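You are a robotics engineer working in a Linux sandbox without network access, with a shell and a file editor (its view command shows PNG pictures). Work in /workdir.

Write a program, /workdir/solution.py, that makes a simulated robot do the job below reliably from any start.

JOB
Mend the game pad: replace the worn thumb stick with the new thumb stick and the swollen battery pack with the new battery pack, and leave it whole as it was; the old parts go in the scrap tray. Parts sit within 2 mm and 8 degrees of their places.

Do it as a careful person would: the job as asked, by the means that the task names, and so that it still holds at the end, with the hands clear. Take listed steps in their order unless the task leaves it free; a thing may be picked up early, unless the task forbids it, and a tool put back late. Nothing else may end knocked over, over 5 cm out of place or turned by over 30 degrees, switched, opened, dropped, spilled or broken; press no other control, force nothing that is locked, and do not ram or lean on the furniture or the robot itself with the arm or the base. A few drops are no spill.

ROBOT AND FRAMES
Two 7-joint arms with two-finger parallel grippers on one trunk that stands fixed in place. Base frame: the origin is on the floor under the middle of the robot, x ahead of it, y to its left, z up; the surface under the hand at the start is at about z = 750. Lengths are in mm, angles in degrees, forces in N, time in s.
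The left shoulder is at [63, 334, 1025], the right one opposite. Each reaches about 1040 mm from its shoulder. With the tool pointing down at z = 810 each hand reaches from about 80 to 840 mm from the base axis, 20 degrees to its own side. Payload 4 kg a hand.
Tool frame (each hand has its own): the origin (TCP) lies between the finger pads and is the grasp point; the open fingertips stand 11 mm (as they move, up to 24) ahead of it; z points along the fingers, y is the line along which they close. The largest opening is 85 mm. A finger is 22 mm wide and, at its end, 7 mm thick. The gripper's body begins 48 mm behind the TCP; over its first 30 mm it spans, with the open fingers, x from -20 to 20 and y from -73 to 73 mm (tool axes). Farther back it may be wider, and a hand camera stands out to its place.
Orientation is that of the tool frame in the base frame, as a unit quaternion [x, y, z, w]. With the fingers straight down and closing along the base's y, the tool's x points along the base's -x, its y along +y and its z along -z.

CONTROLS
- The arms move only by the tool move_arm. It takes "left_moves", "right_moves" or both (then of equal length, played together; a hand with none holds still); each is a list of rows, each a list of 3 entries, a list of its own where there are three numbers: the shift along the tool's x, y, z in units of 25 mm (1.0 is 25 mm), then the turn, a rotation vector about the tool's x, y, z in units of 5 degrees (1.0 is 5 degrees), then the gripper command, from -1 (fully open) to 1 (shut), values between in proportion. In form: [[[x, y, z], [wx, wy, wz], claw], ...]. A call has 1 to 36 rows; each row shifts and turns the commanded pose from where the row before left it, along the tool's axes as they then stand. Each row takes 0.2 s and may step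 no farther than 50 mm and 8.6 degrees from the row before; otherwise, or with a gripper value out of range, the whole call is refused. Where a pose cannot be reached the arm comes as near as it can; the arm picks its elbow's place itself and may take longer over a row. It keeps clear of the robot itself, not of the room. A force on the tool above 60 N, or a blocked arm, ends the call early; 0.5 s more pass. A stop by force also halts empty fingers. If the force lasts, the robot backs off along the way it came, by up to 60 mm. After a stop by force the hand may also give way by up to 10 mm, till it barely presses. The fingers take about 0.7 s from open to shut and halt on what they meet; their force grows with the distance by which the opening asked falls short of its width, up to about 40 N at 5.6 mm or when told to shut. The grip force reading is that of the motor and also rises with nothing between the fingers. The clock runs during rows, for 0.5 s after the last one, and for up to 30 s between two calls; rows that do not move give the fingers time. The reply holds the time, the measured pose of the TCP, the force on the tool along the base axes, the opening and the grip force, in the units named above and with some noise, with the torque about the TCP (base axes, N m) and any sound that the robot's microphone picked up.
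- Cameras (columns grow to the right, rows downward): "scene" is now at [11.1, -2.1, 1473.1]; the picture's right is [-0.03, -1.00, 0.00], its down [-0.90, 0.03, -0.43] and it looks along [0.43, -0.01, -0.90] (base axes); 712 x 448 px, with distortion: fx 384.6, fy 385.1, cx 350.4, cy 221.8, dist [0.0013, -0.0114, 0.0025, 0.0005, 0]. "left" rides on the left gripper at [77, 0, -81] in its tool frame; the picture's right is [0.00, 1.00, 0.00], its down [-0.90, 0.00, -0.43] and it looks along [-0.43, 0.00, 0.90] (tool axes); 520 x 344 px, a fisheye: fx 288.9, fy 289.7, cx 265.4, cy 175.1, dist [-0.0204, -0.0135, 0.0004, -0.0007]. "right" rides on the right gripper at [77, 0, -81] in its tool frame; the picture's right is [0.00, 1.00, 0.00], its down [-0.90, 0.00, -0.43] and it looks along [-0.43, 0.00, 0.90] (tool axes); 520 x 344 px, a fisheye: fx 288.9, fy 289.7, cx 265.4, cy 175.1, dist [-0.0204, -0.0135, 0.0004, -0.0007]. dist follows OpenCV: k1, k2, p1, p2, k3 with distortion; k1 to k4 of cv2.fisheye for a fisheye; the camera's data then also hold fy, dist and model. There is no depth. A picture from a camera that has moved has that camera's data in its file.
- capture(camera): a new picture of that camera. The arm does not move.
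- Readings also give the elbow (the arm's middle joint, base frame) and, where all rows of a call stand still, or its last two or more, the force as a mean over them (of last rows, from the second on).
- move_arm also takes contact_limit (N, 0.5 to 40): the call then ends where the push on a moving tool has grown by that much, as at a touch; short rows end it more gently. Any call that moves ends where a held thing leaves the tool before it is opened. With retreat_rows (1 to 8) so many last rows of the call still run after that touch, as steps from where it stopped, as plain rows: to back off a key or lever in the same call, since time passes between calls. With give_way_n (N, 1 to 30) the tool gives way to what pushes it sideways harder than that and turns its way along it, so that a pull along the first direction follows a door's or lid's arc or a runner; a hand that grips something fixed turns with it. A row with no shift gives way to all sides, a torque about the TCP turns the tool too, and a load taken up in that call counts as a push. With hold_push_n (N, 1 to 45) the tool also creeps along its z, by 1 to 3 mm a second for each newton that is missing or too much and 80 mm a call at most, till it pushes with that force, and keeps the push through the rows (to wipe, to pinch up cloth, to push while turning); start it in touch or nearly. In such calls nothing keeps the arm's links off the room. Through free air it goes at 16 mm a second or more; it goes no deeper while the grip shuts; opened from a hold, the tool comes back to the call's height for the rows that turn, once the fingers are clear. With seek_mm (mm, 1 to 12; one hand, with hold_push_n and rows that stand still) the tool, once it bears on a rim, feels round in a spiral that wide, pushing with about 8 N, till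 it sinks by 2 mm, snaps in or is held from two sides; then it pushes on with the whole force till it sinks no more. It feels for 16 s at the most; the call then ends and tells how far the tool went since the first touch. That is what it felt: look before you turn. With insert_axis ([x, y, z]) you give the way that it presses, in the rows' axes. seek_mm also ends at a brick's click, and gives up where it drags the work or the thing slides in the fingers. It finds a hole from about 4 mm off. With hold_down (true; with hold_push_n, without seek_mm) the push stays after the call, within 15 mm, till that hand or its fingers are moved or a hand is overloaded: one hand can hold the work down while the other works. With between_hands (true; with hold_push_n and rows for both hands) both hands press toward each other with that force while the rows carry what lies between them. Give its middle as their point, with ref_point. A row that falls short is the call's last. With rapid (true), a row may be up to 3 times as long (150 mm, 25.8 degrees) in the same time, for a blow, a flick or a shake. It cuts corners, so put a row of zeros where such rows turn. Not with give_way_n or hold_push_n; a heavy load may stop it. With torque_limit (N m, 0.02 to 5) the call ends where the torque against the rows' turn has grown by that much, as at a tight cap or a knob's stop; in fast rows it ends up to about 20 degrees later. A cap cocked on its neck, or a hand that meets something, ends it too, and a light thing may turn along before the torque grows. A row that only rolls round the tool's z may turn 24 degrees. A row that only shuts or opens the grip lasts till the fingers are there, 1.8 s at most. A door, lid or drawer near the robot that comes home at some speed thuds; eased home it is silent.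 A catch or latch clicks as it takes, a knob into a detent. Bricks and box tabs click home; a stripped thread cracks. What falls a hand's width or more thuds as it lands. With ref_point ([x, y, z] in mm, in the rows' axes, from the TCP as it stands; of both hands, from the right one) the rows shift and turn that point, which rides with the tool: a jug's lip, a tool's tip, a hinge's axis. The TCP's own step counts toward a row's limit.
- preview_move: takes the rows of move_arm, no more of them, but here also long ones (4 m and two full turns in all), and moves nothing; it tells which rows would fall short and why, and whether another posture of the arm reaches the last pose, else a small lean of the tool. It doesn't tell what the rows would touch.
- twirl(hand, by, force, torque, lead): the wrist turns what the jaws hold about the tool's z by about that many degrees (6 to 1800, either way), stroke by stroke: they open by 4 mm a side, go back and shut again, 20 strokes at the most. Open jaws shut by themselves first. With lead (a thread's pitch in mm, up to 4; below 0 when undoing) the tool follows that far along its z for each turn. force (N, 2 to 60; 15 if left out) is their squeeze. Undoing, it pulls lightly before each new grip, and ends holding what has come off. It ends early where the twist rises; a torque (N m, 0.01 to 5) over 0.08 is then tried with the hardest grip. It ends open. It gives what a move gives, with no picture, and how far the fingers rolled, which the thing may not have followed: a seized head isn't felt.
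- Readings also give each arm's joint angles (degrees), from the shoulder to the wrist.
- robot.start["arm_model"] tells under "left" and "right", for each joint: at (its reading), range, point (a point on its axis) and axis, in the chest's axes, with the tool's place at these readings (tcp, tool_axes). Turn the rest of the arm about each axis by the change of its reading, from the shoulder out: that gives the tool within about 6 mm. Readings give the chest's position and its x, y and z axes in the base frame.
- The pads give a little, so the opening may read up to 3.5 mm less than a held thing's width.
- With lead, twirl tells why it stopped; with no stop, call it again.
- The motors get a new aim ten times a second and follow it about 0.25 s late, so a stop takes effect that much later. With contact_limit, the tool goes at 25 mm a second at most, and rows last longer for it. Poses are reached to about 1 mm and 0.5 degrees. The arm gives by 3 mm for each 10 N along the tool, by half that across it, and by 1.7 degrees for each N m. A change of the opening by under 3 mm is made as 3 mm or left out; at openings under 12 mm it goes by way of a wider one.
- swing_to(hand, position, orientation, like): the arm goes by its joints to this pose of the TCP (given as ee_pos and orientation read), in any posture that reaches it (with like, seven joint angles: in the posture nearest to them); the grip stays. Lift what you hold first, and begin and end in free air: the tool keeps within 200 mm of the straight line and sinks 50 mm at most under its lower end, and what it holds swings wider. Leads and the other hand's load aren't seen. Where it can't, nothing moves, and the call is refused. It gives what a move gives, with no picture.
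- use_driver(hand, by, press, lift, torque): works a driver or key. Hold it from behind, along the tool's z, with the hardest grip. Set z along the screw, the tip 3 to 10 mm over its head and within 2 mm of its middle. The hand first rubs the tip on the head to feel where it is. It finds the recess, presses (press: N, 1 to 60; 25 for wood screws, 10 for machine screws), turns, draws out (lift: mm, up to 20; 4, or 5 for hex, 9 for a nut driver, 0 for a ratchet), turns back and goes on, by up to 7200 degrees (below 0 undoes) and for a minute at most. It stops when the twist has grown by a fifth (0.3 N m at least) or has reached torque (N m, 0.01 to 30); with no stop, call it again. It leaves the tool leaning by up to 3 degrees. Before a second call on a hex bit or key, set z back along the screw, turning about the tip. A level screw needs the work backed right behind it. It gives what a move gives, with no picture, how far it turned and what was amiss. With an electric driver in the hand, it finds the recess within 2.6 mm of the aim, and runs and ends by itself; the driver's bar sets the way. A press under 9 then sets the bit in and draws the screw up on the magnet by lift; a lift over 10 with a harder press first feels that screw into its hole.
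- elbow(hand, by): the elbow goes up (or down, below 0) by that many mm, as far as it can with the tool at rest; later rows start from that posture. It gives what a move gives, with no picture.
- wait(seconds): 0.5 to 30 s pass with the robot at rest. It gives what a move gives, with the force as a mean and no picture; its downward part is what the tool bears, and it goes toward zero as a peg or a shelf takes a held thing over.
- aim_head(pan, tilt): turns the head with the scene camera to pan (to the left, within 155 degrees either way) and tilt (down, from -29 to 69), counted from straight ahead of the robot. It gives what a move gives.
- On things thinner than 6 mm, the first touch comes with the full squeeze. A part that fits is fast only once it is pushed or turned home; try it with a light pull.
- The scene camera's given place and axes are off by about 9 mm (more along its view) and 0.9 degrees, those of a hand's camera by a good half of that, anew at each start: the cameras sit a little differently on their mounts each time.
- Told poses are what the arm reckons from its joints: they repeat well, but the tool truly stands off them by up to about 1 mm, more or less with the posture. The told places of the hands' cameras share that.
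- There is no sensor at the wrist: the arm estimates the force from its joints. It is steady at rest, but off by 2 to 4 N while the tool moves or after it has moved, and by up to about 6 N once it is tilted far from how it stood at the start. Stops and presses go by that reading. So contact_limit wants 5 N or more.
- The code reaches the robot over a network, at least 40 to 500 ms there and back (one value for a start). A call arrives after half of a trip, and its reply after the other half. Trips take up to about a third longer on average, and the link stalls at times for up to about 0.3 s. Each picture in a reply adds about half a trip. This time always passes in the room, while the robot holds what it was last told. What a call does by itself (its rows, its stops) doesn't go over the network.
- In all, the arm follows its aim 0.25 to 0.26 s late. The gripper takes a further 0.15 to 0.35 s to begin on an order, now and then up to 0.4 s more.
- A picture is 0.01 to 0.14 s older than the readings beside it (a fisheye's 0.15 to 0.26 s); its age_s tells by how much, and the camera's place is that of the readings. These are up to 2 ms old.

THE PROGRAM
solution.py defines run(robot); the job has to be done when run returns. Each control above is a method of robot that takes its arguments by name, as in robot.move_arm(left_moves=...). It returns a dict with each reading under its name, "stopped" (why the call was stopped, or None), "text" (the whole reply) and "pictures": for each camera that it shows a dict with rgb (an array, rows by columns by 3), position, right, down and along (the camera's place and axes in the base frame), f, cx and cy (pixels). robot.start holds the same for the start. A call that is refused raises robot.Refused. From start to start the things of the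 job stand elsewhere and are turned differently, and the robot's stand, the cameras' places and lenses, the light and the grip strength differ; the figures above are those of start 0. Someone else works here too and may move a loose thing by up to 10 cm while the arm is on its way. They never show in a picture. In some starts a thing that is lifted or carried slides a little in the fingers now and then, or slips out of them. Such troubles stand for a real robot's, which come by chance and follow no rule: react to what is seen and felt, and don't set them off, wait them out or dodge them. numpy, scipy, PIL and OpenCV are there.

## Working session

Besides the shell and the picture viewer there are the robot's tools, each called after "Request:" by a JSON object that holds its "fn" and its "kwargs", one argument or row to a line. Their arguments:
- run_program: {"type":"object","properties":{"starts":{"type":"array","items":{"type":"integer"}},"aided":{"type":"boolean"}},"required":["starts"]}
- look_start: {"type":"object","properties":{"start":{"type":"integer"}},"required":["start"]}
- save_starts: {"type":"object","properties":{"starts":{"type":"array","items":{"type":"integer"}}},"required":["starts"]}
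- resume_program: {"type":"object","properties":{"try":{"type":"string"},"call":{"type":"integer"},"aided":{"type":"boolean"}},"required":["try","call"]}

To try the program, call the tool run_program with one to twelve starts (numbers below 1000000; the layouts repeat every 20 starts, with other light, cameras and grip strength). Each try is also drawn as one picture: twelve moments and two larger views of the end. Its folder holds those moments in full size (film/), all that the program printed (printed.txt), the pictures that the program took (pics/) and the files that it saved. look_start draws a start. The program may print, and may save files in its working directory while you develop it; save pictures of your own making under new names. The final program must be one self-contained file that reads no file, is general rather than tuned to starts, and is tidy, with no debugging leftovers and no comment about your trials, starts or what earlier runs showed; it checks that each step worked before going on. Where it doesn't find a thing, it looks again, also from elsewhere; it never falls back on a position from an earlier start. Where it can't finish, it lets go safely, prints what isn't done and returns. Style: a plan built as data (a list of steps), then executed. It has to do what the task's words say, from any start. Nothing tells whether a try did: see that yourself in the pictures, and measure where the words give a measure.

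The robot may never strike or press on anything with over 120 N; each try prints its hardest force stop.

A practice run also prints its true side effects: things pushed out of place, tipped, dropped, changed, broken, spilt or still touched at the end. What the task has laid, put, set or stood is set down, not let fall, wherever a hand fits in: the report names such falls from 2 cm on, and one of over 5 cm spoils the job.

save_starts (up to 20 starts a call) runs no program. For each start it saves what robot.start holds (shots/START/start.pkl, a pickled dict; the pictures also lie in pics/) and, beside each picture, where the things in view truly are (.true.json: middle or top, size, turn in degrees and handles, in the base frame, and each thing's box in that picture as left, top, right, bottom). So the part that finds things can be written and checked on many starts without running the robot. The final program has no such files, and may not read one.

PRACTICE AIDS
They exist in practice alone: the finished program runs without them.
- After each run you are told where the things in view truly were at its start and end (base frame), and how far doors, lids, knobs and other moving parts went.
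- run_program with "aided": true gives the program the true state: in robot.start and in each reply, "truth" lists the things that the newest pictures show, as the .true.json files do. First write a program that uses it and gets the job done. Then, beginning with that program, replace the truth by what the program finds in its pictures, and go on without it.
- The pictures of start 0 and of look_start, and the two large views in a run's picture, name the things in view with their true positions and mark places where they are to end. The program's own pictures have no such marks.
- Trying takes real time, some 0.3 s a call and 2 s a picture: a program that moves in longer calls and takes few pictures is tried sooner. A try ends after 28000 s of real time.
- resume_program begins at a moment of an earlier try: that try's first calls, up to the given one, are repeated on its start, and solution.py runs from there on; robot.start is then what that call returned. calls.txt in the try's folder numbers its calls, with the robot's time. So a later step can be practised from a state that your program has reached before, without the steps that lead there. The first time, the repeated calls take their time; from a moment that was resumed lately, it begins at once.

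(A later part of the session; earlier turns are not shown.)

```bash
cd /workdir && cat dev/p0_head.py dev/p1_geometry.py dev/p2_vision.py
```

```text
"""Mend the game pad: a new thumb stick and a new battery pack, the old ones to the scrap tray.

The right hand holds the body down by its ledge while the left pulls the face shell, the
battery clamp and the worn stick out of their push fits. The parts then go in from the
inside out. Things are found by fitting their outlines to the hand cameras' pictures.
"""
from contextlib import suppress
from dataclasses import dataclass
from functools import cached_property
from itertools import islice, product

import cv2
import numpy as np
from numpy.linalg import inv, norm
from scipy.spatial.transform import Rotation

# ---------------------------------------------------------------- geometry


def wrap(angle, period=360.0):
    return (angle + period / 2) % period - period / 2


def frame(position=(0, 0, 0), turn=(0, 0, 0)):
    """A 4x4 pose from a position and a rotation vector in degrees."""
    pose = np.eye(4)
    pose[:3, :3] = cv2.Rodrigues(np.radians(np.asarray(turn, float)))[0]
    pose[:3, 3] = position
    return pose


def level(x=0.0, y=0.0, z=0.0, yaw=0.0):
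    return frame((x, y, z), (0, 0, yaw))


def apply(pose, points):
    return np.asarray(points, float) @ pose[:3, :3].T + pose[:3, 3]


def turn_of(pose):
    return Rotation.from_matrix(pose[:3, :3]).as_rotvec(degrees=True)


def yaw_of(pose):
    return float(np.degrees(np.arctan2(-pose[0, 1], pose[1, 1])))


def tilt_of(pose):
    return float(np.degrees(np.arccos(np.clip(pose[2, 2], -1, 1))))


def tip_of(pose):
    return 90 * round(tilt_of(pose) / 90)


def raised(pose, height):
    return level(z=height) @ pose


def flat(pose, height):
    return level(*pose[:2, 3], height, yaw_of(pose))


def no_lower(pose, height):
    return raised(pose, max(0.0, height - pose[2, 3]))


def angle_between(a, b):
    return float(norm(turn_of(inv(a) @ b)))


def distance(a, b):
    """The level distance between two poses."""
    return float(norm(a[:2, 3] - b[:2, 3]))


def block(length, width, bottom, top, corner=0.0, bevel=0.0, x=0.0, y=0.0):
    """The points of a convex block with round corners and a round top edge."""
    layers = [(0.0, bottom)] + [
        (bevel * (1 - np.cos(a)), top - bevel * (1 - np.sin(a)))
        for a in np.linspace(0, np.pi / 2, 4 if bevel else 1)]
    points = []
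    for inset, z in layers:
        inner = max(corner, inset)
        for quarter, (sx, sy) in enumerate([(1, 1), (-1, 1), (-1, -1), (1, -1)]):
            for a in (quarter + np.linspace(0, 1, 7 if corner else 1)) * np.pi / 2:
                points.append([x + sx * (length / 2 - inner) + (inner - inset) * np.cos(a),
                               y + sy * (width / 2 - inner) + (inner - inset) * np.sin(a), z])
    return np.unique(np.round(points, 4), axis=0)


def disc(diameter, bottom, top, **shape):
    return block(diameter, diameter, bottom, top, corner=diameter / 2, **shape)


# ---------------------------------------------------------------- seeing

HUES = {"teal": (171, 17), "green": (142, 20), "blue": (216, 22), "red": (0, 20), "gold": (48, 26)}
CAMERA = frame((76.9, 0, -81.6), (0, -25.5, 0)) @ level(yaw=90)    # a hand's camera, in its tool frame

# How far a fit may shift a model along its axes and turn it about them.
LYING = (10, 10, 0, 0, 0, 15)
NEARLY_LYING = (10, 10, 8, 2, 2, 15)
ANYHOW = (10, 10, 8, 12, 12, 15)


def tip_reach(opening):
    """How far the fingertips stand ahead of the TCP at this opening."""
    return float(np.sqrt(57.15 ** 2 - (opening / 2 - 5) ** 2) - 32.7)


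def finger_solids(opening):
    tip, gap = tip_reach(opening), opening / 2
    cuts = [(11.5, gap, gap + 8, tip), (11.5, gap, gap + 16, tip - 37),
            (15, gap, gap + 30, tip - 37), (21, 5, 78, -60)]
    return [np.array([[sx * x, side * y, z] for x, near, far, z in pair
                      for sx in (-1, 1) for y in (near, far)])
            for side in (-1, 1) for pair in (cuts[:2], cuts[2:])]


def sample(image, pixels):
    pixels = np.clip(pixels, -9, 9999).astype(np.float32)
    return cv2.remap(image, pixels[..., 0], pixels[..., 1], cv2.INTER_LINEAR,
                     borderMode=cv2.BORDER_REPLICATE)


def hull_of(points):
    """The outline of a convex solid given in camera axes: its corners' numbers and rays."""
    rays = points[:, :2] / np.maximum(points[:, 2:], 1.0)
    order = cv2.convexHull(rays.astype(np.float32) * 1000, returnPoints=False).ravel()
    return order, rays[order]


def within(hull, points, margin=0.008):
    rays = points[:, :2] / np.maximum(points[:, 2:], 1.0)
    sides = np.roll(hull, -1, axis=0) - hull
    outward = np.c_[sides[:, 1], -sides[:, 0]] / (norm(sides, axis=1, keepdims=True) + 1e-12)
    return (rays @ outward.T - (hull * outward).sum(1)).max(1) < margin


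class View:
    """A picture with its camera, white-balanced on the bench top; a hand's has the jaws' opening."""

    def __init__(self, picture, mount, opening=None):
        self.picture, self.opening = picture, opening
        self.told = frame(picture["position"])
        self.told[:3, :3] = np.array([picture[k] for k in ("right", "down", "along")]).T
        self.pose = self.told if mount is None else self.told @ mount
        self.freedom = NEARLY_LYING if mount is None else LYING
        self.tool = None if opening is None else self.told @ inv(CAMERA)
        rgb = np.asarray(picture["rgb"], np.float32)
        some = rgb[::4, ::4].reshape(-1, 3)
        pale = some[some.min(1) >= np.percentile(some.min(1), 60)]
        tinted = pale[pale.max(1) <= max(250, np.percentile(pale.max(1), 10))]
        white = np.median(tinted, axis=0) + 1
        self.rgb, self.glare = rgb / white, 250 / white.max()
        self.maps = {}

    def colour(self, name):
        """How well each pixel fits the named colour, from 0 to about 1."""
        if name not in self.maps:
            smooth = cv2.GaussianBlur(self.rgb, (0, 0), 0.7)
            high, low = smooth.max(2), smooth.min(2)
            vivid = np.clip(((np.minimum(high, self.glare) - low) / (high + 0.1) - 0.08) / 0.32, 0, 1)
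            if name in HUES:
                middle, spread = HUES[name]
                hue = cv2.cvtColor(smooth, cv2.COLOR_RGB2HSV)[..., 0]
                fit = vivid * np.exp(-(wrap(hue - middle) / spread) ** 4)
            elif name == "relief":
                fit = np.tanh(8 * cv2.morphologyEx(smooth.mean(2), cv2.MORPH_GRADIENT, np.ones((3, 3)))) ** 2
            else:
                fit = {"dark": 1 - high, "black": np.clip(1.3 - 3 * high, 0, 1), "dim": 1.2 - low,
                       "light": low, "vivid": vivid}[name]
            self.maps[name] = fit.astype(np.float32)
        return self.maps[name]

    def pixels(self, points):
        """Where points given in camera axes lie in the picture."""
        lens, k = self.picture, self.picture["dist"]
        x, y, z = np.moveaxis(points, -1, 0)
        if lens["model"] == "fisheye":
            radius = np.hypot(x, y) + 1e-9
            angle = np.minimum(np.arctan2(radius, z), 1.4)
            gain = angle * np.polyval([k[3], k[2], k[1], k[0], 1], angle ** 2) / radius
        else:
            z = np.maximum(z, 1.0)
            gain = np.polyval([k[4], k[1], k[0], 1], np.minimum((x * x + y * y) / z ** 2, 2)) / z
        return np.stack([lens["f"] * gain * x + lens["cx"], lens["fy"] * gain * y + lens["cy"]], -1)

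    def shows(self, points, border=4):
        """Which points (camera axes) lie in the picture and clear of the camera's own fingers."""
        pixels = self.pixels(points)
        size = np.array(self.rgb.shape[1::-1])
        seen = ((pixels > border) & (pixels < size - 1 - border)).all(1)
        seen &= points[:, 2] > 0.52 * norm(points, axis=1)
        if self.tool is not None:
            for finger in finger_solids(self.opening):
                seen &= ~within(hull_of(apply(inv(self.pose) @ self.tool, finger))[1], points)
        return seen

    def look_up(self, image, points):
        """The image's values at a grid of base-frame points, and which of them are in view."""
        local = apply(inv(self.pose), points)
        seen = self.shows(local.reshape(-1, 3), 1).reshape(points.shape[:-1])
        return sample(image, self.pixels(local)), seen


@dataclass
class Solid:
    """A convex piece of a model. It hides the outlines of pieces of its own or a lower layer."""
    points: np.ndarray
    colour: str = ""
    layer: int = 0
    facing: tuple = None


def outline(view, solids, local, spacing=2.5):
    """Points and tangents along the visible outline of each solid; local: model to camera."""
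    eye = inv(local)[:3, 3]
    solids = [s for s in solids if s.facing is None
              or np.dot(s.facing, eye - s.points[0]) > 0.3 * norm(eye - s.points[0])]
    hulls = [hull_of(apply(local, s.points)) for s in solids]
    for solid, (order, _) in zip(solids, hulls):
        if not solid.colour:
            continue
        ring = solid.points[np.r_[order, order[0]]]
        run = np.r_[0, np.cumsum(norm(np.diff(view.pixels(apply(local, ring)), axis=0), axis=1))]
        at = np.arange(0.5, run[-1], max(spacing, run[-1] / 160))
        points = np.stack([np.interp(at, run, axis) for axis in ring.T], 1)
        tangents = np.diff(ring, axis=0)[np.searchsorted(run, at) - 1]
        seen = view.shows(apply(local, points))
        for other, (_, hull) in zip(solids, hulls):
            if other is not solid and other.layer >= solid.layer:
                seen &= ~within(hull, apply(local, points), 0.008 * (other.layer > solid.layer))
        if seen.any():
            yield solid, points[seen], tangents[seen] / norm(tangents[seen], axis=1, keepdims=True)


def outline_pixels(view, local, points, tangents):
    """Where outline points lie in the picture, and their outward normals there."""
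    pixels = view.pixels(apply(local, points))
    along = view.pixels(apply(local, points + 0.1 * tangents)) - pixels
    return pixels, np.c_[along[:, 1], -along[:, 0]] / (norm(along, axis=1, keepdims=True) + 1e-9)


def find_edges(view, solids, local, reach):
    """Seek the picture's edge within reach (pixels) across each outline point.

    Returns the model points, the edges' pixels and normals, and whether each edge is clear.
    """
    found = [(np.zeros((0, 3)), np.zeros((0, 2)), np.zeros((0, 2)), np.zeros(0, bool))]
    wide, near = np.arange(-reach - 1, reach + 1.1, 0.5), np.arange(-2.5, 2.6, 0.5)
    for solid, points, tangents in outline(view, solids, local):
        pixels, normals = outline_pixels(view, local, points, tangents)
        each = np.arange(len(points))
        across = pixels[:, None] + wide[:, None] * normals[:, None]
        if solid.colour == "any":
            profile = sample(view.rgb, across)
            drop = np.tanh(3 * norm(profile[:, :-4] - profile[:, 4:], axis=2)) / 4
        else:
            profile = sample(view.colour(solid.colour), across)
            drop = profile[:, :-4] - profile[:, 4:]
        best = np.argmax(drop * (1 - 0.5 * (wide[2:-2] / reach) ** 2), axis=1)
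        pixels = pixels + wide[best + 2, None] * normals
        rgb = sample(view.rgb, pixels[:, None] + near[:, None] * normals[:, None])
        shade = (rgb * (rgb[:, 2] - rgb[:, -3])[:, None]).sum(2)
        slope = shade[:, :-2] - shade[:, 2:]
        slope = np.maximum(slope - 0.5 * slope.max(1, keepdims=True), 0) + 1e-9
        pixels = pixels + (slope @ near[1:-1] / slope.sum(1))[:, None] * normals
        found.append((points, pixels, normals, drop[each, best] > 0.045))
    return [np.concatenate(column) for column in zip(*found)]


def misses(view, edges, local):
    points, pixels, normals, _ = edges
    return ((view.pixels(apply(local, points)) - pixels) * normals).sum(1)


def solve(errors, clear, guess, spread, scale, rounds=3):
    """Robust Gauss-Newton; each unknown is expected within its spread of zero."""
    guess, spread = np.array(guess, float), np.asarray(spread, float)
    free = np.flatnonzero(spread)
    for _ in range(rounds):
        error = errors(guess)
        slopes = np.stack([(errors(guess + 0.01 * np.eye(len(guess))[i]) - error) / 0.01
                           for i in free], 1)
        weight = clear / (1 + (error / scale) ** 2) ** 2
        prior = 1 / spread[free] ** 2
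        guess[free] -= np.linalg.solve(slopes.T * weight @ slopes + np.diag(prior),
                                       slopes.T @ (weight * error) + prior * guess[free])
    return guess


@dataclass
class Match:
    """A fitted model; score is the share of its outline that lies on an edge, edges are by view."""
    pose: np.ndarray
    score: float
    edges: list


def fit(views, solids, guess, spread=LYING, reaches=(10, 6, 3, 2)):
    """Fit a model's pose to some views; spread gives its freedom along and about its own axes."""
    starts, change = [inv(view.pose) @ guess for view in views], np.zeros(6)

    def errors(values):
        moved = frame(values[:3], values[3:])
        return np.concatenate([misses(view, found, start @ moved)
                               for view, found, start in zip(views, edges, starts)])

    for reach in (*reaches, None):
        edges = [find_edges(view, solids, start @ frame(change[:3], change[3:]), reach or 3)
                 for view, start in zip(views, starts)]
        clear = np.concatenate([found[3] for found in edges])
        if reach:
            change = solve(errors, clear, change, spread, 0.6 * reach)
    hits = clear & (np.abs(errors(change)) < 1.2)
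    return Match(guess @ frame(change[:3], change[3:]), hits.sum() / max(len(hits), 20 * len(views)), edges)


def best_shift(views, solids, pose, shifts):
    """Try a model at many shifts from a pose; returns the best one's edge strength and pose."""
    strength, count = np.zeros(len(shifts)), 0
    for view in views:
        local = inv(view.pose) @ pose
        moves = view.pixels(apply(inv(view.pose), pose[:3, 3] + shifts)) - view.pixels(local[:3, 3])
        for solid, points, tangents in outline(view, solids, local, 5):
            pixels, normals = outline_pixels(view, local, points, tangents)
            image = view.colour("light" if solid.colour == "any" else solid.colour)
            drop = np.subtract(*[sample(image, pixels + way * normals + moves[:, None]) for way in (-2, 2)])
            strength += np.tanh(6 * (np.abs(drop) if solid.colour == "any" else drop)).sum(1)
            count += len(points)
    return strength.max() / max(count, 12 * len(views)), frame(shifts[strength.argmax()]) @ pose


def grid(pose, length, width, step):
    """Base-frame points over a rectangle in the pose's xy plane."""
    x, y = np.meshgrid(np.arange(-length / 2, length / 2 + 0.1, step),
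                       np.arange(-width / 2, width / 2 + 0.1, step))
    return apply(pose, np.stack([x, y, 0 * x], -1))


def mean_over(view, image, pose, length, width):
    """The image's mean over the visible part of a rectangle in the pose's xy plane."""
    values, seen = view.look_up(image, grid(pose, length, width, 1.0))
    return values[seen].sum(0) / max(seen.sum(), 1)


def ground_grid(view, height):
    """A level grid over what the camera sees at about its own resolution, and its step."""
    above = view.pose[2, 3] - height
    middle = view.pose[:3, 3] + 0.8 * above * view.pose[:3, 2]
    side = min(2.6 * above, 1100)
    return grid(level(*middle[:2], height), side, side, side / 440), side / 440


def blobs(view, colour, height, area):
    """Level poses of the patches of a colour that have about this area; x is their long way."""
    points, step = ground_grid(view, height)
    values, seen = view.look_up(view.colour(colour), points)
    mask = (seen & (values > (0.4 if colour in HUES else 0.55))).astype(np.uint8)
    for contour in cv2.findContours(mask, cv2.RETR_LIST, cv2.CHAIN_APPROX_SIMPLE)[0]:
        middle, sides, angle = cv2.minAreaRect(contour)
        if 0.35 * area < (sides[0] + 1) * (sides[1] + 1) * step ** 2 < 3 * area:
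            x, y = points[0, 0, :2] + step * np.array(middle)
            yield level(x, y, height, angle + 90 * (sides[1] > sides[0]))


def rectangles(view, height, length, width, count=6):
    """Level poses at which a rectangle of this size has an edge along each of its sides."""
    points, step = ground_grid(view, height)
    rgb, seen = view.look_up(view.rgb, points)
    size = len(rgb)
    best, best_yaw = np.zeros(seen.shape, np.float32), np.zeros(seen.shape)
    for yaw in range(0, 180, 10):
        turn = cv2.getRotationMatrix2D((size / 2, size / 2), yaw, 1)
        image = cv2.GaussianBlur(cv2.warpAffine(rgb, turn, (size, size)), (0, 0), 0.8)
        sides = []
        for axis, across, along in ((1, length, width), (0, width, length)):
            edge = np.tanh(8 * norm(np.roll(image, 1, axis) - np.roll(image, -1, axis), axis=2))
            box = (1, int(along / step) | 1) if axis else (int(along / step) | 1, 1)
            sides += [np.roll(cv2.blur(edge, box), way * round(across / step / 2), axis)
                      for way in (-1, 1)]
        busy = np.tanh(8 * norm(cv2.morphologyEx(image, cv2.MORPH_GRADIENT, np.ones((3, 3))), axis=2))
        inside = cv2.blur(busy, (int(0.5 * length / step) | 1, int(0.5 * width / step) | 1))
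        score = np.mean(sides, 0) + np.min(sides, 0) - inside
        score = seen * cv2.warpAffine(score, turn, (size, size), flags=cv2.WARP_INVERSE_MAP)
        best_yaw[score > best] = yaw
        best = np.maximum(best, score)
    for _ in range(count):
        row, column = np.unravel_index(best.argmax(), best.shape)
        yield level(*points[row, column], best_yaw[row, column])
        cv2.circle(best, (int(column), int(row)), int(10 / step), 0, -1)


def peaks(values, size, count):
    """The cells where a patch of this size stands out most, as (contrast, row, column)."""
    contrast = cv2.GaussianBlur(values, (0, 0), 0.3 * size) - cv2.GaussianBlur(values, (0, 0), 0.9 * size)
    for _ in range(count):
        row, column = np.unravel_index(contrast.argmax(), contrast.shape)
        yield contrast[row, column], row, column
        cv2.circle(contrast, (int(column), int(row)), int(size), -1, -1)


def bare_bench(view, points):
    """Which of a grid's points show plain, pale bench top."""
    rgb, seen = view.look_up(cv2.GaussianBlur(view.rgb, (0, 0), 1.0), points)
    high, low = rgb.max(2), rgb.min(2)
    relief = cv2.morphologyEx(rgb.mean(2), cv2.MORPH_GRADIENT, np.ones((3, 3)))
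    return seen & (low > 0.55) & (high - low < 0.14 * high) & (relief < 0.07)
```

```bash
cd /workdir && cat dev/p3_things.py dev/p4_hands.py
```

```text
# ---------------------------------------------------------------- the things

BENCH_HEIGHT = 750.0    # nominal; measured when a hand's camera is calibrated
BOARD = 13.0            # height of the circuit board and of the ledges over the body's foot
LEDGE_X = 80.0          # where the holding fingertip bears on the body
TRAY_FLOOR = 4.0
TIP_HEIGHT = 4.0        # fingertips over a gripped part's foot, clear of the sockets' walls


@dataclass(eq=False)
class Thing:
    """A thing's frame has its origin in the middle of its foot; the fingers close along its y."""
    name: str
    size: tuple
    colour: str
    solids: list
    symmetry: float = 180.0     # the turn after which its outline is the same
    seat_x: float = 0.0         # its place along the body
    push: float = 0.0           # the force that drives it home; 0 if it lies loose
    face: tuple = ()            # (colour, least, most): what the middle of its top looks like
    cues: tuple = ("relief", "light")   # by what it stands out on the bench and on other things
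    tips: tuple = (0,)          # the turns about its y after which it can come to rest
    underside: tuple = ()       # the solids that show only once it has tipped over

    @property
    def seat(self):
        return level(self.seat_x, 0, BOARD)

    @property
    def seat_symmetry(self):
        """Only the sticks may go in turned; the rest goes in the way round that it was."""
        return 90 if self.symmetry == 90 else 360

    @cached_property
    def corners(self):
        return block(*self.size[:2], 0, self.size[2])

    def tipped(self, angle):
        """Its pose when tipped towards -x by this angle, resting over the origin."""
        turn = frame(turn=(0, -angle, 0))
        corners = apply(turn, self.corners)
        return level(-corners[:, 0].mean(), 0, -corners[:, 2].min()) @ turn

    def lying(self, pose):
        """The frame in the middle of whichever side it lies on."""
        return pose @ inv(self.tipped(tip_of(pose)))

    def model(self, tip):
        return [*self.solids, *self.underside] if tip else self.solids


def stick_solids(colour, cap, contacts):
    solids = [Solid(block(21.8, 21.8, 0, 10.4), colour), Solid(disc(6, 11, 21)),
              Solid(disc(cap, 20, 26.7, bevel=1), colour)]
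    for side in (level(yaw=yaw) for yaw in range(0, 360, 90)):
        solids.append(Solid(apply(side, block(0, 10.3, 2.2, 9.2, x=11.1)), contacts, 1, side[:3, 0]))
    return solids


def socket_solids(x, length, width):
    return [Solid(wall, "dark", 1) for way in (-0.5, 0.5) for wall in (
        block(1.4, width + 1.4, BOARD, 15.3, x=x + way * length),
        block(length + 1.4, 1.4, BOARD, 15.3, x=x, y=way * width))]


BUTTONS = [(58, 0), (47, 11), (47, -11), (36, 0)]
BODY = Thing("game pad body", (176, 58, 18), "green", [
    Solid(np.r_[block(176, 58, 6, BOARD, 20, 2.2), block(176, 58, -6, 0, 20, 2.7) * [1, 1, -1]], "dark"),
    Solid(block(132, 54, BOARD, 15.7), "dark"),
    *[Solid(disc(7.4, 13.2, 13.2, x=x, y=y), "gold", 1) for x, y in BUTTONS[:3]],
    *socket_solids(-41, 24.3, 24.3), *socket_solids(12, 46.3, 30.3)], symmetry=360)
SHELL = Thing("face shell", (136, 58, 17), "teal", [
    Solid(block(136, 58, 0, 15.5, 3.2, 1.9), "teal"),
    *[Solid(disc(8.8, 15.5, 17, bevel=0.8, x=x, y=y), "light", 1) for x, y in BUTTONS],
    *[Solid(block(10, 4, 15.4, 15.5, x=x, y=-13), "dark", 1) for x in (-8, 8)]],
    symmetry=360, push=30, cues=("teal", "teal"))
CLAMP = Thing("battery clamp", (14, 35.6, 11), "any", [Solid(block(13.8, 35.4, 10.5, 10.9), "any")],
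              seat_x=12, push=30, face=(("light", 0.25, 2), ("vivid", 0, 0.25)), tips=(0, 90, 180),
              underside=[Solid(block(13.8, 1.4, 0, 10.9, y=y), "any") for y in (-17, 17)])
WORN_STICK = Thing("worn thumb stick", (22, 22, 27), "dim", stick_solids("any", 16, ""),
                   symmetry=90, seat_x=-41, push=30, face=(("light", 0.5, 2),), tips=(0, 90))
NEW_STICK = Thing("new thumb stick", (22, 22, 27), "dark", stick_solids("dark", 16, "light"),
                  symmetry=90, seat_x=-41, push=30, face=(("dark", 0.45, 2), ("vivid", 0, 0.4)),
                  cues=("dark", "black"), tips=(0, 90, 180))
SWOLLEN_PACK = Thing("swollen battery pack", (44, 28, 9), "any",
                     [Solid(block(44, 28, 1, 9.2, 3, 2.5), "any")], seat_x=12,
                     face=(("light", 0.4, 2),))
NEW_PACK = Thing("new battery pack", (44, 28, 9), "blue",
                 [Solid(block(43.7, 27.8, 0, 9.1, 1, 0.8), "blue")], seat_x=12, cues=("blue", "blue"))
TRAY = Thing("scrap tray", (125, 100, 28), "red",
             [Solid(np.r_[block(125, 100, 25, 28, 10, 1.5), block(119, 94, 0, 0, 10)], "red")])


def moved(solids, pose, layer=0, outlined=True):
    """Solids at a pose, as part of a larger model."""
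    return [Solid(apply(pose, s.points), s.colour if outlined else "", s.layer + layer,
                  None if s.facing is None else pose[:3, :3] @ s.facing) for s in solids]


def pad_solids(seated):
    """The model of the pad with these parts in it."""
    if SHELL in seated:
        cap = Solid(disc(17, 30, 40, x=NEW_STICK.seat_x), layer=4)
        return BODY.solids[:1] + moved(SHELL.solids, SHELL.seat, 2) + [cap]
    return BODY.solids + [s for part in seated for s in moved(part.solids, part.seat, 2, False)]


def read_label(view, pose):
    """The pack's pose, turned so that its label reads along x; the upper line is the longer."""
    ink = [sum(mean_over(view, view.colour("light"), pose @ level(x, y, 9), 7, 5) for x in (-13, 13))
           for y in (5.5, -5.5)]
    return pose if ink[0] >= ink[1] else pose @ level(yaw=180)


def looks_like(view, thing, pose):
    length, width, tall = thing.size
    return all(least <= mean_over(view, view.colour(colour), pose @ level(z=tall), length / 2, width / 2) <= most
               for colour, least, most in thing.face)


def sits_at(view, part, seat):
    """Whether a part shows in its seat. The black stick has no outline in its black socket."""
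    if part is NEW_STICK:
        return looks_like(view, part, seat)
    match = fit([view], part.solids, seat, LYING, (6, 3, 2))
    return match.score > 0.55 and distance(match.pose, seat) < 1.6 and angle_between(match.pose, seat) < 4


def detect(view, thing, height, solids=None, colour=None, hints=()):
    """All fair matches of a thing that stands at this height in the view, the best first."""
    length, width, tall = thing.size
    colour = colour or thing.colour
    if colour == "any":
        guesses = rectangles(view, height + tall, length, width)
    else:
        guesses = blobs(view, colour, height + tall / 2, min(length, 136) * width)
    turns = {90: (0, 30, 60), 180: (0,), 360: (0, 180)}[thing.symmetry]
    matches = []
    for guess in (*hints, *guesses):
        guess = flat(guess, height)
        scale = np.clip(150 / norm(guess[:3, 3] - view.pose[:3, 3]), 0.25, 1)
        reaches = [max(2, round(scale * reach)) for reach in (14, 10, 6, 3, 2)]
        matches.append(max((fit([view], solids or thing.solids, guess @ level(yaw=turn), view.freedom, reaches)
                            for turn in turns), key=lambda match: match.score))
    fair = [m for m in matches if m.score > 0.5 and looks_like(view, thing, m.pose)]
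    return sorted(fair, key=lambda match: -match.score)


def match_anyhow(views, part, point, heights):
    """The matches of a part that lies near a point in any way; the first height is the bench's."""
    shifts = np.concatenate([grid(level(z=height - heights.mean()), 32, 32, 1.6).reshape(-1, 3) for height in heights])
    middle = level(z=part.size[2] / 2)
    slants = [(0, 0, 0)] + [(18, 0, 0), (-18, 0, 0), (0, 18, 0), (0, -18, 0)] * (len(heights) > 1)
    for tip in part.tips:
        solids = moved(part.model(tip), part.tipped(tip))
        yaws = np.arange(0, 360 if tip == 90 else part.symmetry, min(15, 800 / norm(part.size[:2])))
        guesses = [best_shift(views, solids, level(*point[:2], heights.mean(), yaw), shifts) for yaw in yaws]
        for _, guess in sorted(guesses, key=lambda guess: -guess[0])[:3]:
            fits = [(1.0, fit(views, solids, flat(guess, heights[0]), LYING, (8, 5, 3, 2)))]
            fits += [(0.9, fit(views, solids, guess @ middle @ frame(turn=slant) @ inv(middle), ANYHOW, (8, 5, 3, 2)))
                     for slant in slants]
            for likelihood, match in fits:
                if tilt_of(match.pose) < 40:
                    yield Match(match.pose @ part.tipped(tip), likelihood * match.score, match.edges)


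# ---------------------------------------------------------------- the arms

DOWN = frame(turn=(0, 180, 0))
UPPER_ARM, FOREARM, WRIST_TO_TCP = 420.8, 314.4, 309.5
WRIST_REACH = (253, 722)
TRAVEL_HEIGHT = 170     # of an empty hand's TCP over the bench
HOVER_HEIGHT = 115      # the same, for short ways between the things of the job
WIDE_OPEN = 85
TOUCH = 7               # N


class Trouble(Exception):
    """A step did not work out."""
    tries = 1       # how many of the step's tries this uses up


class Lost(Trouble):
    tries = 4


class Moved(Trouble):
    def __init__(self, thing):
        super().__init__(f"the {thing.name} is not where it was")
        self.thing = thing


@dataclass
class Grip:
    """A way to take a part: across this width, turned about its upright, leaning away from the
    camera's side, higher than usual and shifted to the camera's side."""
    width: float
    turn: float = 0.0
    lean: float = 0.0
    lift: float = 0.0
    shift: float = 0.0

    @property
    def tool(self):
        """The tool's pose in the part's frame."""
        return (level(z=TIP_HEIGHT + self.lift, yaw=self.turn) @ frame((-self.shift, 0, 0), (0, self.lean, 0))
                @ level(z=tip_reach(self.width)) @ DOWN)


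class Link:
    """The robot, its latest readings and the sounds heard since they were last cleared."""

    def __init__(self, robot):
        self.robot, self.readings, self.sounds = robot, robot.start, ""

    @property
    def snapped(self):
        """Whether a push fit has snapped home and not popped out since."""
        return self.sounds.rfind("snap") > self.sounds.rfind("pop")

    def call(self, control, **arguments):
        try:
            reply = getattr(self.robot, control)(**arguments)
        except self.robot.Refused as refusal:
            raise Trouble(f"{control} was refused: {refusal}") from refusal
        self.readings = {**self.readings, **reply}
        self.sounds += "".join(line for line in reply["text"].splitlines() if line.startswith("heard"))
        return reply


class Hand:
    """One arm with its gripper and camera. aim follows the pose that the robot was told."""

    def __init__(self, link, side):
        self.link, self.side = link, side
        self.sign = 1 if side == "left" else -1
        start = link.robot.start
        self.shoulder = np.add(start["chest position"], start["arm_model"][side]["point"][1])
        self.joint_ranges = np.array(start["arm_model"][side]["range"])
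        self.offsets, self.offset_weights = np.zeros(6), np.diag([0.1] * 3 + [0.3] * 3)
        self.check_offsets(start["pictures"][side])
        self.aim, self.aim_checks, self.jaws = self.pose, 3, WIDE_OPEN
        self.mount, self.jaw_middle = None, 0.0
        self.load, self.grip, self.held = None, None, None

    def read(self, name):
        return np.array(self.link.readings[f"{self.side}_{name}"], float)

    @property
    def pose(self):
        turn = Rotation.from_quat(self.read("orientation")).as_rotvec(degrees=True)
        return frame(self.read("ee_pos") + self.offsets[:3], turn) @ frame(self.offsets[3:])

    @property
    def opening(self):
        return float(self.read("gripper_width"))

    def wrist(self, pose):
        return apply(pose, (0, 0, -WRIST_TO_TCP)) - self.shoulder

    def reaches(self, pose, margin=0):
        return WRIST_REACH[0] + margin < norm(self.wrist(pose)) < WRIST_REACH[1] - margin

    def reaches_from_above(self, pose):
        return self.reaches(pose) and self.reaches(no_lower(pose, BENCH_HEIGHT + TRAVEL_HEIGHT))

    def twist(self, pose):
        """The last joint's angle if the elbow is upright; with the elbow out it may pass 180."""
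        x, y, _ = self.wrist(pose)
        return wrap(self.sign * (np.degrees(np.arctan2(y, x)) - yaw_of(pose)) + 152) + 28

    def yaw_for(self, point, twist):
        """The tool's yaw that gives this twist over a point."""
        x, y, _ = point - self.shoulder
        return np.degrees(np.arctan2(y, x)) + 180 - self.sign * twist

    def last_joint(self, goal):
        """The last joint's angle at a goal, with the elbow as it stands."""
        return wrap(self.read("joint angles")[6] + self.twist(goal) - self.twist(self.aim))

    def turn_to(self, goal):
        """The turn about the upright to a goal's yaw, the way round that the last joint allows."""
        about = self.sign * (self.last_joint(self.aim) - self.last_joint(goal))
        return about + wrap(yaw_of(goal) - yaw_of(self.aim) - about)

    def joints(self, pose, swivel):
        """The joint angles for a pose with the elbow swung outward by so many degrees."""
        wrist = self.wrist(pose)
        span = norm(wrist)
        line = wrist / span
        along = np.clip((UPPER_ARM ** 2 - FOREARM ** 2 + span ** 2) / (2 * span * UPPER_ARM), -1, 1)
        up = np.array([0, 0, 1.0]) - line[2] * line
        up = apply(frame(turn=-self.sign * swivel * line), up / norm(up))
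        upper = along * line + np.sqrt(1 - along ** 2) * up
        angles, turned = [], Rotation.identity()
        for limb in (upper, wrist - UPPER_ARM * upper):
            x, y, z = turned.inv().apply(limb)
            angles += [np.arctan2(y, x), np.arctan2(np.hypot(x, y), z)]
            turned = turned * Rotation.from_euler("ZY", angles[-2:])
        angles += list((turned.inv() * Rotation.from_matrix(pose[:3, :3] * [-1, -1, 1])).as_euler("ZYZ"))
        if abs(angles[2]) > np.pi / 2 and swivel == 0:
            angles[:3] = angles[0] + np.pi, -angles[1], angles[2] + np.pi
        return wrap(np.degrees(angles)) * [-self.sign, 1, self.sign, 1, self.sign, 1, self.sign]

    def posture(self, pose):
        return self.joints(pose, 0 if self.twist(pose) < 140 else 10 + (self.twist(pose) - 140) / 3)

    def bends_to(self, pose):
        angles = self.posture(pose)
        return all(self.joint_ranges[:, 0] + 8 < angles) and all(angles < self.joint_ranges[:, 1] - 8)

    def move(self, *path, step=30.0, settle=0, **options):
        """Go straight from pose to pose, step mm a row. Returns why it stopped, if it did."""
        rows, poses, claw = [], [self.aim], float(np.clip(1 - 2 * self.jaws / WIDE_OPEN, -1, 1))
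        for goal in path:
            shift, turn = goal[:3, 3] - poses[-1][:3, 3], turn_of(inv(poses[-1]) @ goal)
            count = max(1, int(np.ceil(max(norm(shift) / step, norm(turn) / 8))))
            for _ in range(count):
                local = poses[-1][:3, :3].T @ shift / count
                rows.append([(local / 25).tolist(), (turn / count / 5).tolist(), claw])
                poses.append(poses[-1] @ frame(local, turn / count))
        rows += [[[0, 0, 0], [0, 0, 0], claw]] * settle
        for first in range(0, len(rows), 36):
            reply = self.link.call("move_arm", **{f"{self.side}_moves": rows[first:first + 36]}, **options)
            self.aim = poses[min(first + 36, len(poses) - 1)].copy()
            if reply["stopped"] or "hold_push_n" in options:
                self.aim[2, 3], self.aim_checks = self.pose[2, 3], 0
                if distance(self.aim, self.pose) > 1.5 or angle_between(self.aim, self.pose) > 1.5:
                    self.aim = self.pose
                return reply["stopped"]
            if "out of reach" in reply["text"]:
                self.aim, self.aim_checks = self.pose, 0
                raise Trouble(f"the {self.side} arm fell short of its aim")
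        if settle and path:
            self.check_aim()
        return None

    def check_aim(self):
        """At rest in free air the measured pose scatters about the one told; average it in."""
        self.aim_checks = min(self.aim_checks + 1, 4)
        error = inv(self.aim) @ self.pose
        share = 1 if norm(error[:3, 3]) > 2.5 else 1 / self.aim_checks
        self.aim = self.aim @ frame(share * error[:3, 3], share * turn_of(error))

    def check_offsets(self, picture):
        """The TCP's reading and the camera's differ by small constants in base and tool axes."""
        slopes = np.c_[np.eye(3), self.pose[:3, :3]]
        error = picture["position"] - (self.pose @ CAMERA)[:3, 3]
        self.offset_weights += slopes.T @ slopes
        self.offsets += np.linalg.solve(self.offset_weights, slopes.T @ error)

    def glide(self, *path, step=30.0):
        """A move that is not meant to touch anything."""
        stopped = self.move(*path, step=step, settle=2)
        if self.load:
            self.check_load()
        if stopped:
            raise Trouble(f"the {self.side} hand was stopped: {stopped}")

    def lower(self, goal, beyond=0.0, slack=2.0, step=5.0):
        """Go gently to the first touch, or so far beyond the goal; returns the height over the goal.

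        A touch more than slack over the goal is tried a second time.
        """
        for _ in range(2):
            self.move(raised(goal, -beyond), step=step, contact_limit=TOUCH)
            height = self.pose[2, 3] - goal[2, 3]
            if height < slack or (self.load and self.opening < 3):
                break
        return height

    def rise(self, height, step=30.0):
        """Go straight up to this height of the TCP, also out of a push."""
        for _ in range(3):
            if self.pose[2, 3] > height - 8:
                return
            self.move(raised(self.aim, height - self.pose[2, 3]), step=step, settle=2)

    def swing(self, goal):
        self.link.call("swing_to", hand=self.side, position=goal[:3, 3].tolist(),
                       orientation=Rotation.from_matrix(goal[:3, :3]).as_quat().tolist(),
                       like=self.posture(goal).tolist())
        self.aim, self.aim_checks = self.pose, 0

    def travel(self, goal):
        """Take the empty hand to a pose in free air, over whatever lies between."""
        if (distance(self.aim, goal) > 280 or abs(self.last_joint(goal)) > 168
                or max(angle_between(self.aim, goal), abs(self.turn_to(goal))) > 40):
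            self.rise(BENCH_HEIGHT + TRAVEL_HEIGHT)
            with suppress(Trouble):
                self.swing(no_lower(goal, BENCH_HEIGHT + TRAVEL_HEIGHT))
        clear = BENCH_HEIGHT + HOVER_HEIGHT
        start, end = no_lower(self.aim, clear), no_lower(goal, clear)
        turn = self.turn_to(goal)
        halfway = [level(*(start + end)[:3, 3] / 2, yaw_of(start) + turn / 2) @ DOWN] if abs(turn) > 90 else []
        self.glide(start, *halfway, end, goal)

    def rest(self):
        place = level(self.shoulder[0] + 250, self.shoulder[1] + 170 * self.sign, BENCH_HEIGHT + 260,
                      -90 * self.sign) @ DOWN
        if distance(self.pose, place) > 20:
            self.travel(place)

    def set_jaws(self, opening):
        """Open or shut at rest; a width merely assigned to jaws is reached during the next move."""
        self.jaws = opening
        self.move(settle=3)

    def press(self, force, **options):
        """Push down with this force; the arm gives outward under it, so aim a little inward."""
        x, y, _ = self.wrist(self.aim)
        way = np.array([-0.2 * x, -0.2 * y, -np.hypot(x, y)])
        self.move(settle=8, hold_push_n=force, insert_axis=(way / norm(way) @ self.aim[:3, :3]).tolist(), **options)

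    def holds(self):
        return abs(self.opening - self.grip.width + 1) < 3

    def check_load(self):
        if not self.holds():
            raise Trouble(f"the {self.load.name} has slipped")

    def follow_load(self, view):
        """Note how far the load has slid down the fingers; tells whether it is still well held."""
        match = fit([view], self.load.solids, view.tool @ self.held, (0, 0.3, 5, 0, 0, 1), (8, 4, 2))
        slide = (inv(view.tool) @ match.pose)[2, 3] - self.held[2, 3]
        if match.score < 0.45 or abs(slide) > 3.5:
            return False
        self.held = raised(self.held, max(slide, 0))
        return True

    def look(self):
        picture = self.link.call("capture", camera=self.side)["pictures"][self.side]
        self.check_offsets(picture)
        return View(picture, self.mount, self.opening)

    def viewpoint(self, point, yaw, away, tilt=0):
        """The tool pose whose camera looks at a point from so far away."""
        return (level(*point[:3], yaw) @ DOWN @ frame(turn=(0, tilt, 0))
                @ frame(-away * CAMERA[:3, 2] - CAMERA[:3, 3]))
```

```bash
cd /workdir && sed -n 1,330p dev/p5_job.py
```

```text
# ---------------------------------------------------------------- the job

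MAP_STEP = 2.5
CARRY_HEIGHTS = (33, 48)    # of a carried part's foot over the bench
JAW_ROOM = 12               # how much wider than a part the jaws are as they go round it
HOLDER_LEANS = [(27, 0), (26, 12), (25, 22), (25, 32), (22, -15)]   # away from the other hand, and from the robot
RIGHTING_LEAN = 58          # of the tool, as it stands a tipped part up again
ENTERED = 2.4               # a part that stops within this height of its seat has gone in
FEEL_ROUND = [(0, 0), (0.8, 0), (-0.8, 0), (0, 0.7), (0, -0.7), (1.6, 0), (-1.6, 0), (0, 0)]
TRIES = 8


def gap_to(thing, pose, points):
    """How far points lie outside a thing's footprint, seen from above; below 0 inside it."""
    to_plan = inv(flat(pose, 0))
    corners, local = apply(to_plan @ pose, thing.corners)[:, :2], apply(to_plan, points)[..., :2]
    beyond = np.maximum(corners.min(0) - local, local - corners.max(0))
    return norm(np.maximum(beyond, 0), axis=-1) + np.minimum(beyond.max(-1), 0)


def in_work_area(point):
    return 120 < point[0] < 700 and abs(point[1]) < 560


class Job:
    def __init__(self, robot):
        self.link = Link(robot)
        self.hand, self.holder = Hand(self.link, "left"), Hand(self.link, "right")
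        self.bench = BENCH_HEIGHT
        self.poses, self.unsure = {}, set()
        self.seated, self.scrapped = [SHELL, CLAMP, WORN_STICK, SWOLLEN_PACK], []
        self.tray_spot = np.array([-26.0, 0])
        self.misses = []
        self.holder_leans, self.holder_way_in = list(HOLDER_LEANS), None
        self.head_offset = np.zeros(3)
        self.first_view, self.map_points, self.map_bare = None, None, None

    # ------------------------------------------------------------ looking

    def overview(self):
        """The bench from the head, with both arms out of the way."""
        self.holder.rest()
        self.hand.rest()
        self.link.call("aim_head", pan=5, tilt=63)
        picture = self.link.call("capture", camera="scene")["pictures"]["scene"]
        return View({**picture, "position": picture["position"] + self.head_offset}, np.eye(4))

    def look_down(self, point, away, shifts=((0, 0),)):
        """Views of a point from above, with the tool so shifted; none if it is out of reach."""
        hand, views = self.hand, []
        for tilt in (20, 0, 35):
            for turn in sorted(range(-180, 180, 30), key=abs):
                middle = hand.viewpoint(point, yaw_of(hand.aim) + turn, away, tilt)
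                places = [no_lower(middle @ level(*shift), middle[2, 3]) for shift in shifts]
                if all(map(hand.reaches_from_above, places)) and abs(hand.twist(middle)) < 135:
                    hand.jaws = WIDE_OPEN
                    for place in places:
                        hand.travel(place)
                        views.append(hand.look())
                    return views
        return views

    def note(self, thing, pose):
        for part in self.scrapped if thing is TRAY else ():
            self.poses[part] = pose @ inv(self.poses[TRAY]) @ self.poses[part]
        self.poses[thing] = pose
        self.unsure.discard(thing)

    def spot(self, view, thing):
        """Find a thing that stands on the bench and note its pose; tells whether it shows."""
        hints = [self.poses[thing]] if thing in self.poses else []
        if thing is BODY:
            colour = "teal" if SHELL in self.seated else "green"
            matches = detect(view, BODY, self.bench, pad_solids(self.seated), colour, hints)
        else:
            matches = detect(view, thing, self.bench, hints=hints)
        if thing not in (BODY, TRAY):
            matches = [m for m in matches if self.top_near(thing, m.pose[:3, 3], 3) <= self.bench]
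        matches = [m for m in matches if in_work_area(m.pose[:3, 3]) and (view.tool is None or m.score > 0.66)]
        if not matches:
            return False
        pose = max(matches, key=lambda m: m.score - sum(distance(m.pose, hint) for hint in hints) / 500).pose
        self.note(thing, flat(self.right_way_round(view, thing, pose), self.bench))
        return True

    def right_way_round(self, view, thing, pose):
        """Of the poses that have the same outline, the one by the label or nearest to the last."""
        if thing is NEW_PACK:
            return read_label(view, pose)
        if thing not in self.poses or tip_of(pose):
            return pose
        change = yaw_of(pose) - yaw_of(self.poses[thing])
        return pose @ level(yaw=wrap(change, thing.symmetry) - change)

    def look_for(self, thing):
        """Views round a thing's last place, then from the head, then all over the bench."""
        if thing in self.poses:
            yield from self.look_down(self.poses[thing][:3, 3], 290)
        yield self.overview()
        for x, y in product((320, 480), (280, 50, -180)):
            yield from self.look_down((x, y, self.bench), 290)

    def suspects(self, view, part):
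        """The points in a view where a stray part may lie, the likeliest first."""
        points = self.map_points + (0, 0, 10)
        (on_bench, seen), (on_things, _) = (view.look_up(view.colour(cue), points) for cue in part.cues)
        if part in self.poses:
            before = self.first_view.look_up(self.first_view.colour(part.cues[0]), points)[0]
            on_bench *= 1 - 0.7 * np.clip(1.5 * cv2.dilate(before, np.ones((5, 5))), 0, 1)
        values = np.select([self.top_near(part, points, -3) > self.bench, self.top_near(part, points, 8) > self.bench],
                           [on_things, np.minimum(on_things, on_bench)], on_bench)
        found = [(contrast, points[row, column]) for contrast, row, column
                 in peaks(seen * np.maximum(values, 0), np.sqrt(np.prod(part.size[:2])) / MAP_STEP, 20)]
        found += [(match.score ** 4, raised(match.pose, 10)[:3, 3]) for match in detect(view, part, self.bench)]
        last = self.poses.get(part, self.poses[BODY])[:3, 3]
        found.sort(key=lambda item: -item[0] / (1 + (norm(item[1] - last) / 150) ** 2))
        return [point for _, point in found if in_work_area(point)]

    def examine(self, part, point):
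        """Look closely for a part that lies near a point in any way; returns its best match."""
        views, best = self.look_down(point, 200, ((-55, 0), (0, -50), (0, 50))), Match(None, 0, [])
        highest = min(self.top_near(part, point, part.size[0] / 2 + 10), self.bench + 24)
        for match in match_anyhow(views, part, point, np.arange(self.bench, highest + 1, 4)) if views else ():
            middle = apply(match.pose, (0, 0, part.size[2] / 2))
            match.score -= 0.05 * len(self.misses_at(match.pose))
            if (match.score > best.score and middle[2] > self.top_near(part, middle, -2) - 2
                    and self.bench - 4 < apply(match.pose, part.corners)[:, 2].min() < highest + 4
                    and (tip_of(match.pose) or looks_like(views[0], part, match.pose))):
                best = Match(self.right_way_round(views[0], part, match.pose), match.score, match.edges)
        return best

    def search(self, thing):
        """Find a thing anew. A poor match of a part counts only once other places have been tried."""
        examined, matches = [], []
        for view in self.look_for(thing):
            if thing in (BODY, TRAY):
                if self.spot(view, thing):
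                    return
                continue
            fresh = (point for point in self.suspects(view, thing) if all(norm(point - old) > 14 for old in examined))
            for point in islice(fresh, 3):
                examined.append(point)
                matches.append(self.examine(thing, point))
                best = max(matches, key=lambda match: match.score)
                if best.score > max(0.5, 0.78 - 0.03 * len(matches)):
                    self.note(thing, best.pose)
                    return
        raise Lost(f"the {thing.name} is not to be seen")

    def calibrate(self):
        """Find how the hand's camera sits, from high and low views of the pad from two sides."""
        hand, solids, views, edges = self.hand, pad_solids(self.seated), [], []
        for twist in (-90, 90):
            for tilt, away, sideways in ((22, 280, 0), (0, 215, -60), (0, 215, 60)):
                middle = raised(self.poses[BODY], 20)[:3, 3]
                place = hand.viewpoint(middle, hand.yaw_for(middle, twist), away, tilt)
                hand.travel(max((place @ level(y=sideways + y) for y in (0, -40, 40, -80, 80, -120, 120)),
                                key=hand.reaches_from_above))
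                views.append(hand.look())
                if not self.spot(views[-1], BODY):
                    raise Trouble("the pad is not where it was")
                edges += fit(views[-1:], solids, self.poses[BODY], NEARLY_LYING, (14, 10, 6, 3, 2, 2)).edges
        clear = np.concatenate([found[3] for found in edges])

        def errors(values):
            mount, pad = frame(values[:3], values[3:6]), self.poses[BODY] @ level(*values[6:])
            return np.concatenate([misses(view, found, inv(view.told @ mount) @ pad)
                                   for view, found in zip(views, edges)])

        values = np.zeros(10)
        for scale in (50, 5, 1.5):
            values = solve(errors, clear, values, [5, 5, 5, 1, 1, 1, 20, 20, 0.15, 5], scale)
        if np.percentile(np.abs(errors(values))[clear], 90) > 1.8:
            raise Trouble("the views of the pad disagree")
        hand.mount = frame(values[:3], values[3:6])
        self.note(BODY, self.poses[BODY] @ level(*values[6:]))
        self.bench = self.poses[BODY][2, 3]

    def track_pad(self, view):
        """Refit the pad in a view by the hand; tells whether it is there."""
        hand = self.hand
        for _ in range(2):
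            solids = pad_solids(self.seated)
            if hand.load:
                solids = solids + moved(hand.load.solids, inv(self.poses[BODY]) @ view.tool @ hand.held, 9, False)
            match = fit([view], solids, self.poses[BODY])
            if len(match.edges[0][0]) < 80:
                match = fit([view], solids, self.poses[BODY], (3, 3, 0, 0, 0, 0), (6, 3, 2))
            if match.score > 0.68:
                self.note(BODY, match.pose)
                return True
            if not self.spot(view, BODY):
                break
        return False

    def view_pad(self, turn):
        """Go to where the hand's camera has the whole pad before it, and measure the pad."""
        for _ in range(4):
            pad = self.poses[BODY]
            self.hand.jaws = WIDE_OPEN
            self.hand.travel(pad @ level(yaw=turn) @ level(-5, 0, HOVER_HEIGHT) @ DOWN)
            view = self.hand.look()
            if not self.track_pad(view):
                self.search(BODY)
            elif distance(pad, self.poses[BODY]) < 15 and angle_between(pad, self.poses[BODY]) < 10:
                return view
        raise Trouble("the pad cannot be measured")

    def in_tray(self, part):
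        """Whether enough of the tray's floor is covered for this part and those before it."""
        if not any(self.spot(view := found, TRAY) for found in self.look_down(self.poses[TRAY][:3, 3], 240)):
            raise Moved(TRAY)
        floor = grid(level(z=TRAY_FLOOR + 5), 112, 86, 1)
        red, seen = view.look_up(view.colour("red"), apply(self.poses[TRAY], floor))
        covered = floor[seen & (red < 0.3)][:, :2]
        if len(covered) < 0.75 * sum(np.prod(thing.size[:2]) for thing in {part, *self.scrapped}):
            return False
        middle = covered.mean(0) + 0.01
        self.tray_spot = np.clip(middle - 49 * middle / norm(middle), (-27, -12), (27, 12))
        return True

    # ------------------------------------------------------------ room on the bench

    def top_near(self, part, points, margin):
        """For each point, the top of the highest thing but this part within a margin of it."""
        poses = {**self.poses, **{p: self.poses[BODY] @ p.seat for p in self.seated if BODY in self.poses}}
        tops = np.full(np.shape(points)[:-1], self.bench)
        for thing in poses.keys() - {part}:
            gap, top = gap_to(thing, poses[thing], points), apply(poses[thing], thing.corners)[:, 2].max()
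            if thing is TRAY:
                top = np.where(gap < -5 - margin, self.bench + TRAY_FLOOR, top)
            tops = np.maximum(tops, np.where(gap <= margin, top, 0))
        return tops

    def stands_flat(self, part):
        return tilt_of(self.poses[part]) < 7 and self.poses[part][2, 3] < self.bench + 3

    def free_place(self, held):
        """The nearest pose on bare bench for a part so held, with room for the hand."""
        hand, points = self.hand, self.map_points
        part, now, leaning = hand.load, hand.aim @ hand.held, tilt_of(held @ DOWN) > 40
        bare = cv2.erode(cv2.medianBlur(self.map_bare.astype(np.uint8), 5), np.ones((11, 11))) > 0
        bare &= self.top_near(part, points, 18) <= self.bench
        bare &= points[..., 0] < max(pose[0, 3] for thing, pose in self.poses.items() if thing is not part) + 45
        room = cv2.distanceTransform(np.pad(bare, 1).astype(np.uint8), cv2.DIST_L2, 5)[1:-1, 1:-1] * MAP_STEP
        length, width, _ = part.size
        shapes = [grid(level(), length, width, 7), grid(inv(held), 24, hand.grip.width + 40, 8)]
        shapes += [grid(level(100), 160, 80, 20)] * leaning
        shape = np.concatenate([points.reshape(-1, 3) for points in shapes])
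        middles = points[::3, ::3][room[::3, ::3] > min(length, width) / 2]
        options = []
        for turn in range(-180, 180, 15):
            cells = (middles[:, None] + apply(level(yaw=yaw_of(now) + turn), shape) - points[0, 0]) / MAP_STEP
            margins = sample(room, cells[..., :2]).min(1)
            costs = norm(middles[:, :2] - now[:2, 3], axis=1) + 0.8 * abs(turn) - 12 * np.minimum(margins, 18)
            options += [(costs[i], i, turn) for i in np.flatnonzero(margins > 2)]
        for _, index, turn in sorted(options):
            place = level(*middles[index], yaw_of(now) + turn)
            tool = place @ inv(held)
            if (hand.reaches(place @ inv(hand.held)) and hand.reaches(place @ Grip(width).tool, 20)
                    and distance(place, self.poses[BODY] @ level(120)) > 45
                    and (hand.reaches(tool, 20) and hand.bends_to(tool) and abs(hand.twist(tool)) < 120
                         if leaning else abs(hand.turn_to(tool)) < 170 and abs(hand.last_joint(tool)) < 150)):
                return place
        raise Trouble(f"there is no room for the {part.name} on the bench")

    def carry(self, place):
        """Carry the load to above a place: low, but with room for it to slide in the fingers."""
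        hand = self.hand
        part, start, turn = hand.load, hand.aim @ hand.held, hand.turn_to(place @ inv(hand.held))
        shape = grid(level(), max(part.size[0], 24), part.size[1] + 16, 4)
        path = []
        for share in np.linspace(0, 1, int(max(distance(start, place) / 15, abs(turn) / 7.5)) + 2):
            pose = level(*(1 - share) * start[:3, 3] + share * place[:3, 3], yaw_of(place) + (share - 1) * turn)
            top = self.top_near(part, apply(pose, shape), 26).max() - self.bench
            path.append(flat(pose, self.bench + max(np.clip(top + 17, *CARRY_HEIGHTS), top + 6)))
        hand.glide(*[pose @ inv(hand.held) for pose in (no_lower(start, path[0][2, 3]), *path)], step=18)

    # ------------------------------------------------------------ holding the body

    def hold_body(self):
        """Press the pad down by its ledge with the shut right hand, leaning out of the way."""
        holder, pad = self.holder, self.poses[BODY]
        for lean, pitch in self.holder_leans:
            corner = (11 * np.sign(pitch), 2, tip_reach(0))
            touch = (pad @ level(LEDGE_X, 5 * np.sign(pitch), BOARD, -90) @ DOWN @ frame(turn=(lean, 0, 0))
                     @ frame(turn=(0, -pitch, 0)) @ inv(frame(corner)))
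            way_in = frame(80 * pad[:3, 0]) @ raised(touch, 134)
            if holder.reaches(touch) and holder.reaches(way_in):
                break
        else:
            raise Trouble("the right hand does not reach the pad's ledge")
        if holder.jaws:
            holder.set_jaws(0)
        holder.travel(way_in)
        self.holder_way_in = way_in
        holder.glide(raised(touch, 40))
        if (not self.track_pad(self.hand.look())
                or distance(pad @ level(LEDGE_X), self.poses[BODY] @ level(LEDGE_X)) > 2):
            raise Trouble("the pad has moved")
        if abs(holder.lower(touch, beyond=6)) > 2.5:
            self.holder_leans.sort(key=lambda leans: leans == (lean, pitch))
            raise Trouble("the right hand missed the pad's ledge")
        holder.press(36, hold_down=True)

    def free_body(self):
        if self.holder_way_in is not None:
            self.holder.rise(self.bench + 54, step=20)
            self.holder.glide(self.holder_way_in)
            self.holder_way_in = None
        self.holder.rest()

    # ------------------------------------------------------------ taking parts

    def seize(self, part, pose, grip):
        """Go down round a part and grip it."""
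        hand, tool = self.hand, pose @ grip.tool
        hand.jaws = grip.width + JAW_ROOM
        hand.travel(tool @ level(z=-88))
        if hand.lower(tool) < 3:
            hand.grip = grip
            hand.set_jaws(0)
            if hand.holds():
                hand.load, hand.held, self.misses = part, inv(hand.pose) @ pose, []
                return
            hand.set_jaws(grip.width + JAW_ROOM)
        self.misses.append((self.poses[part], grip))
        self.unsure.add(part)
        raise Trouble(f"the fingers missed the {part.name}")
```

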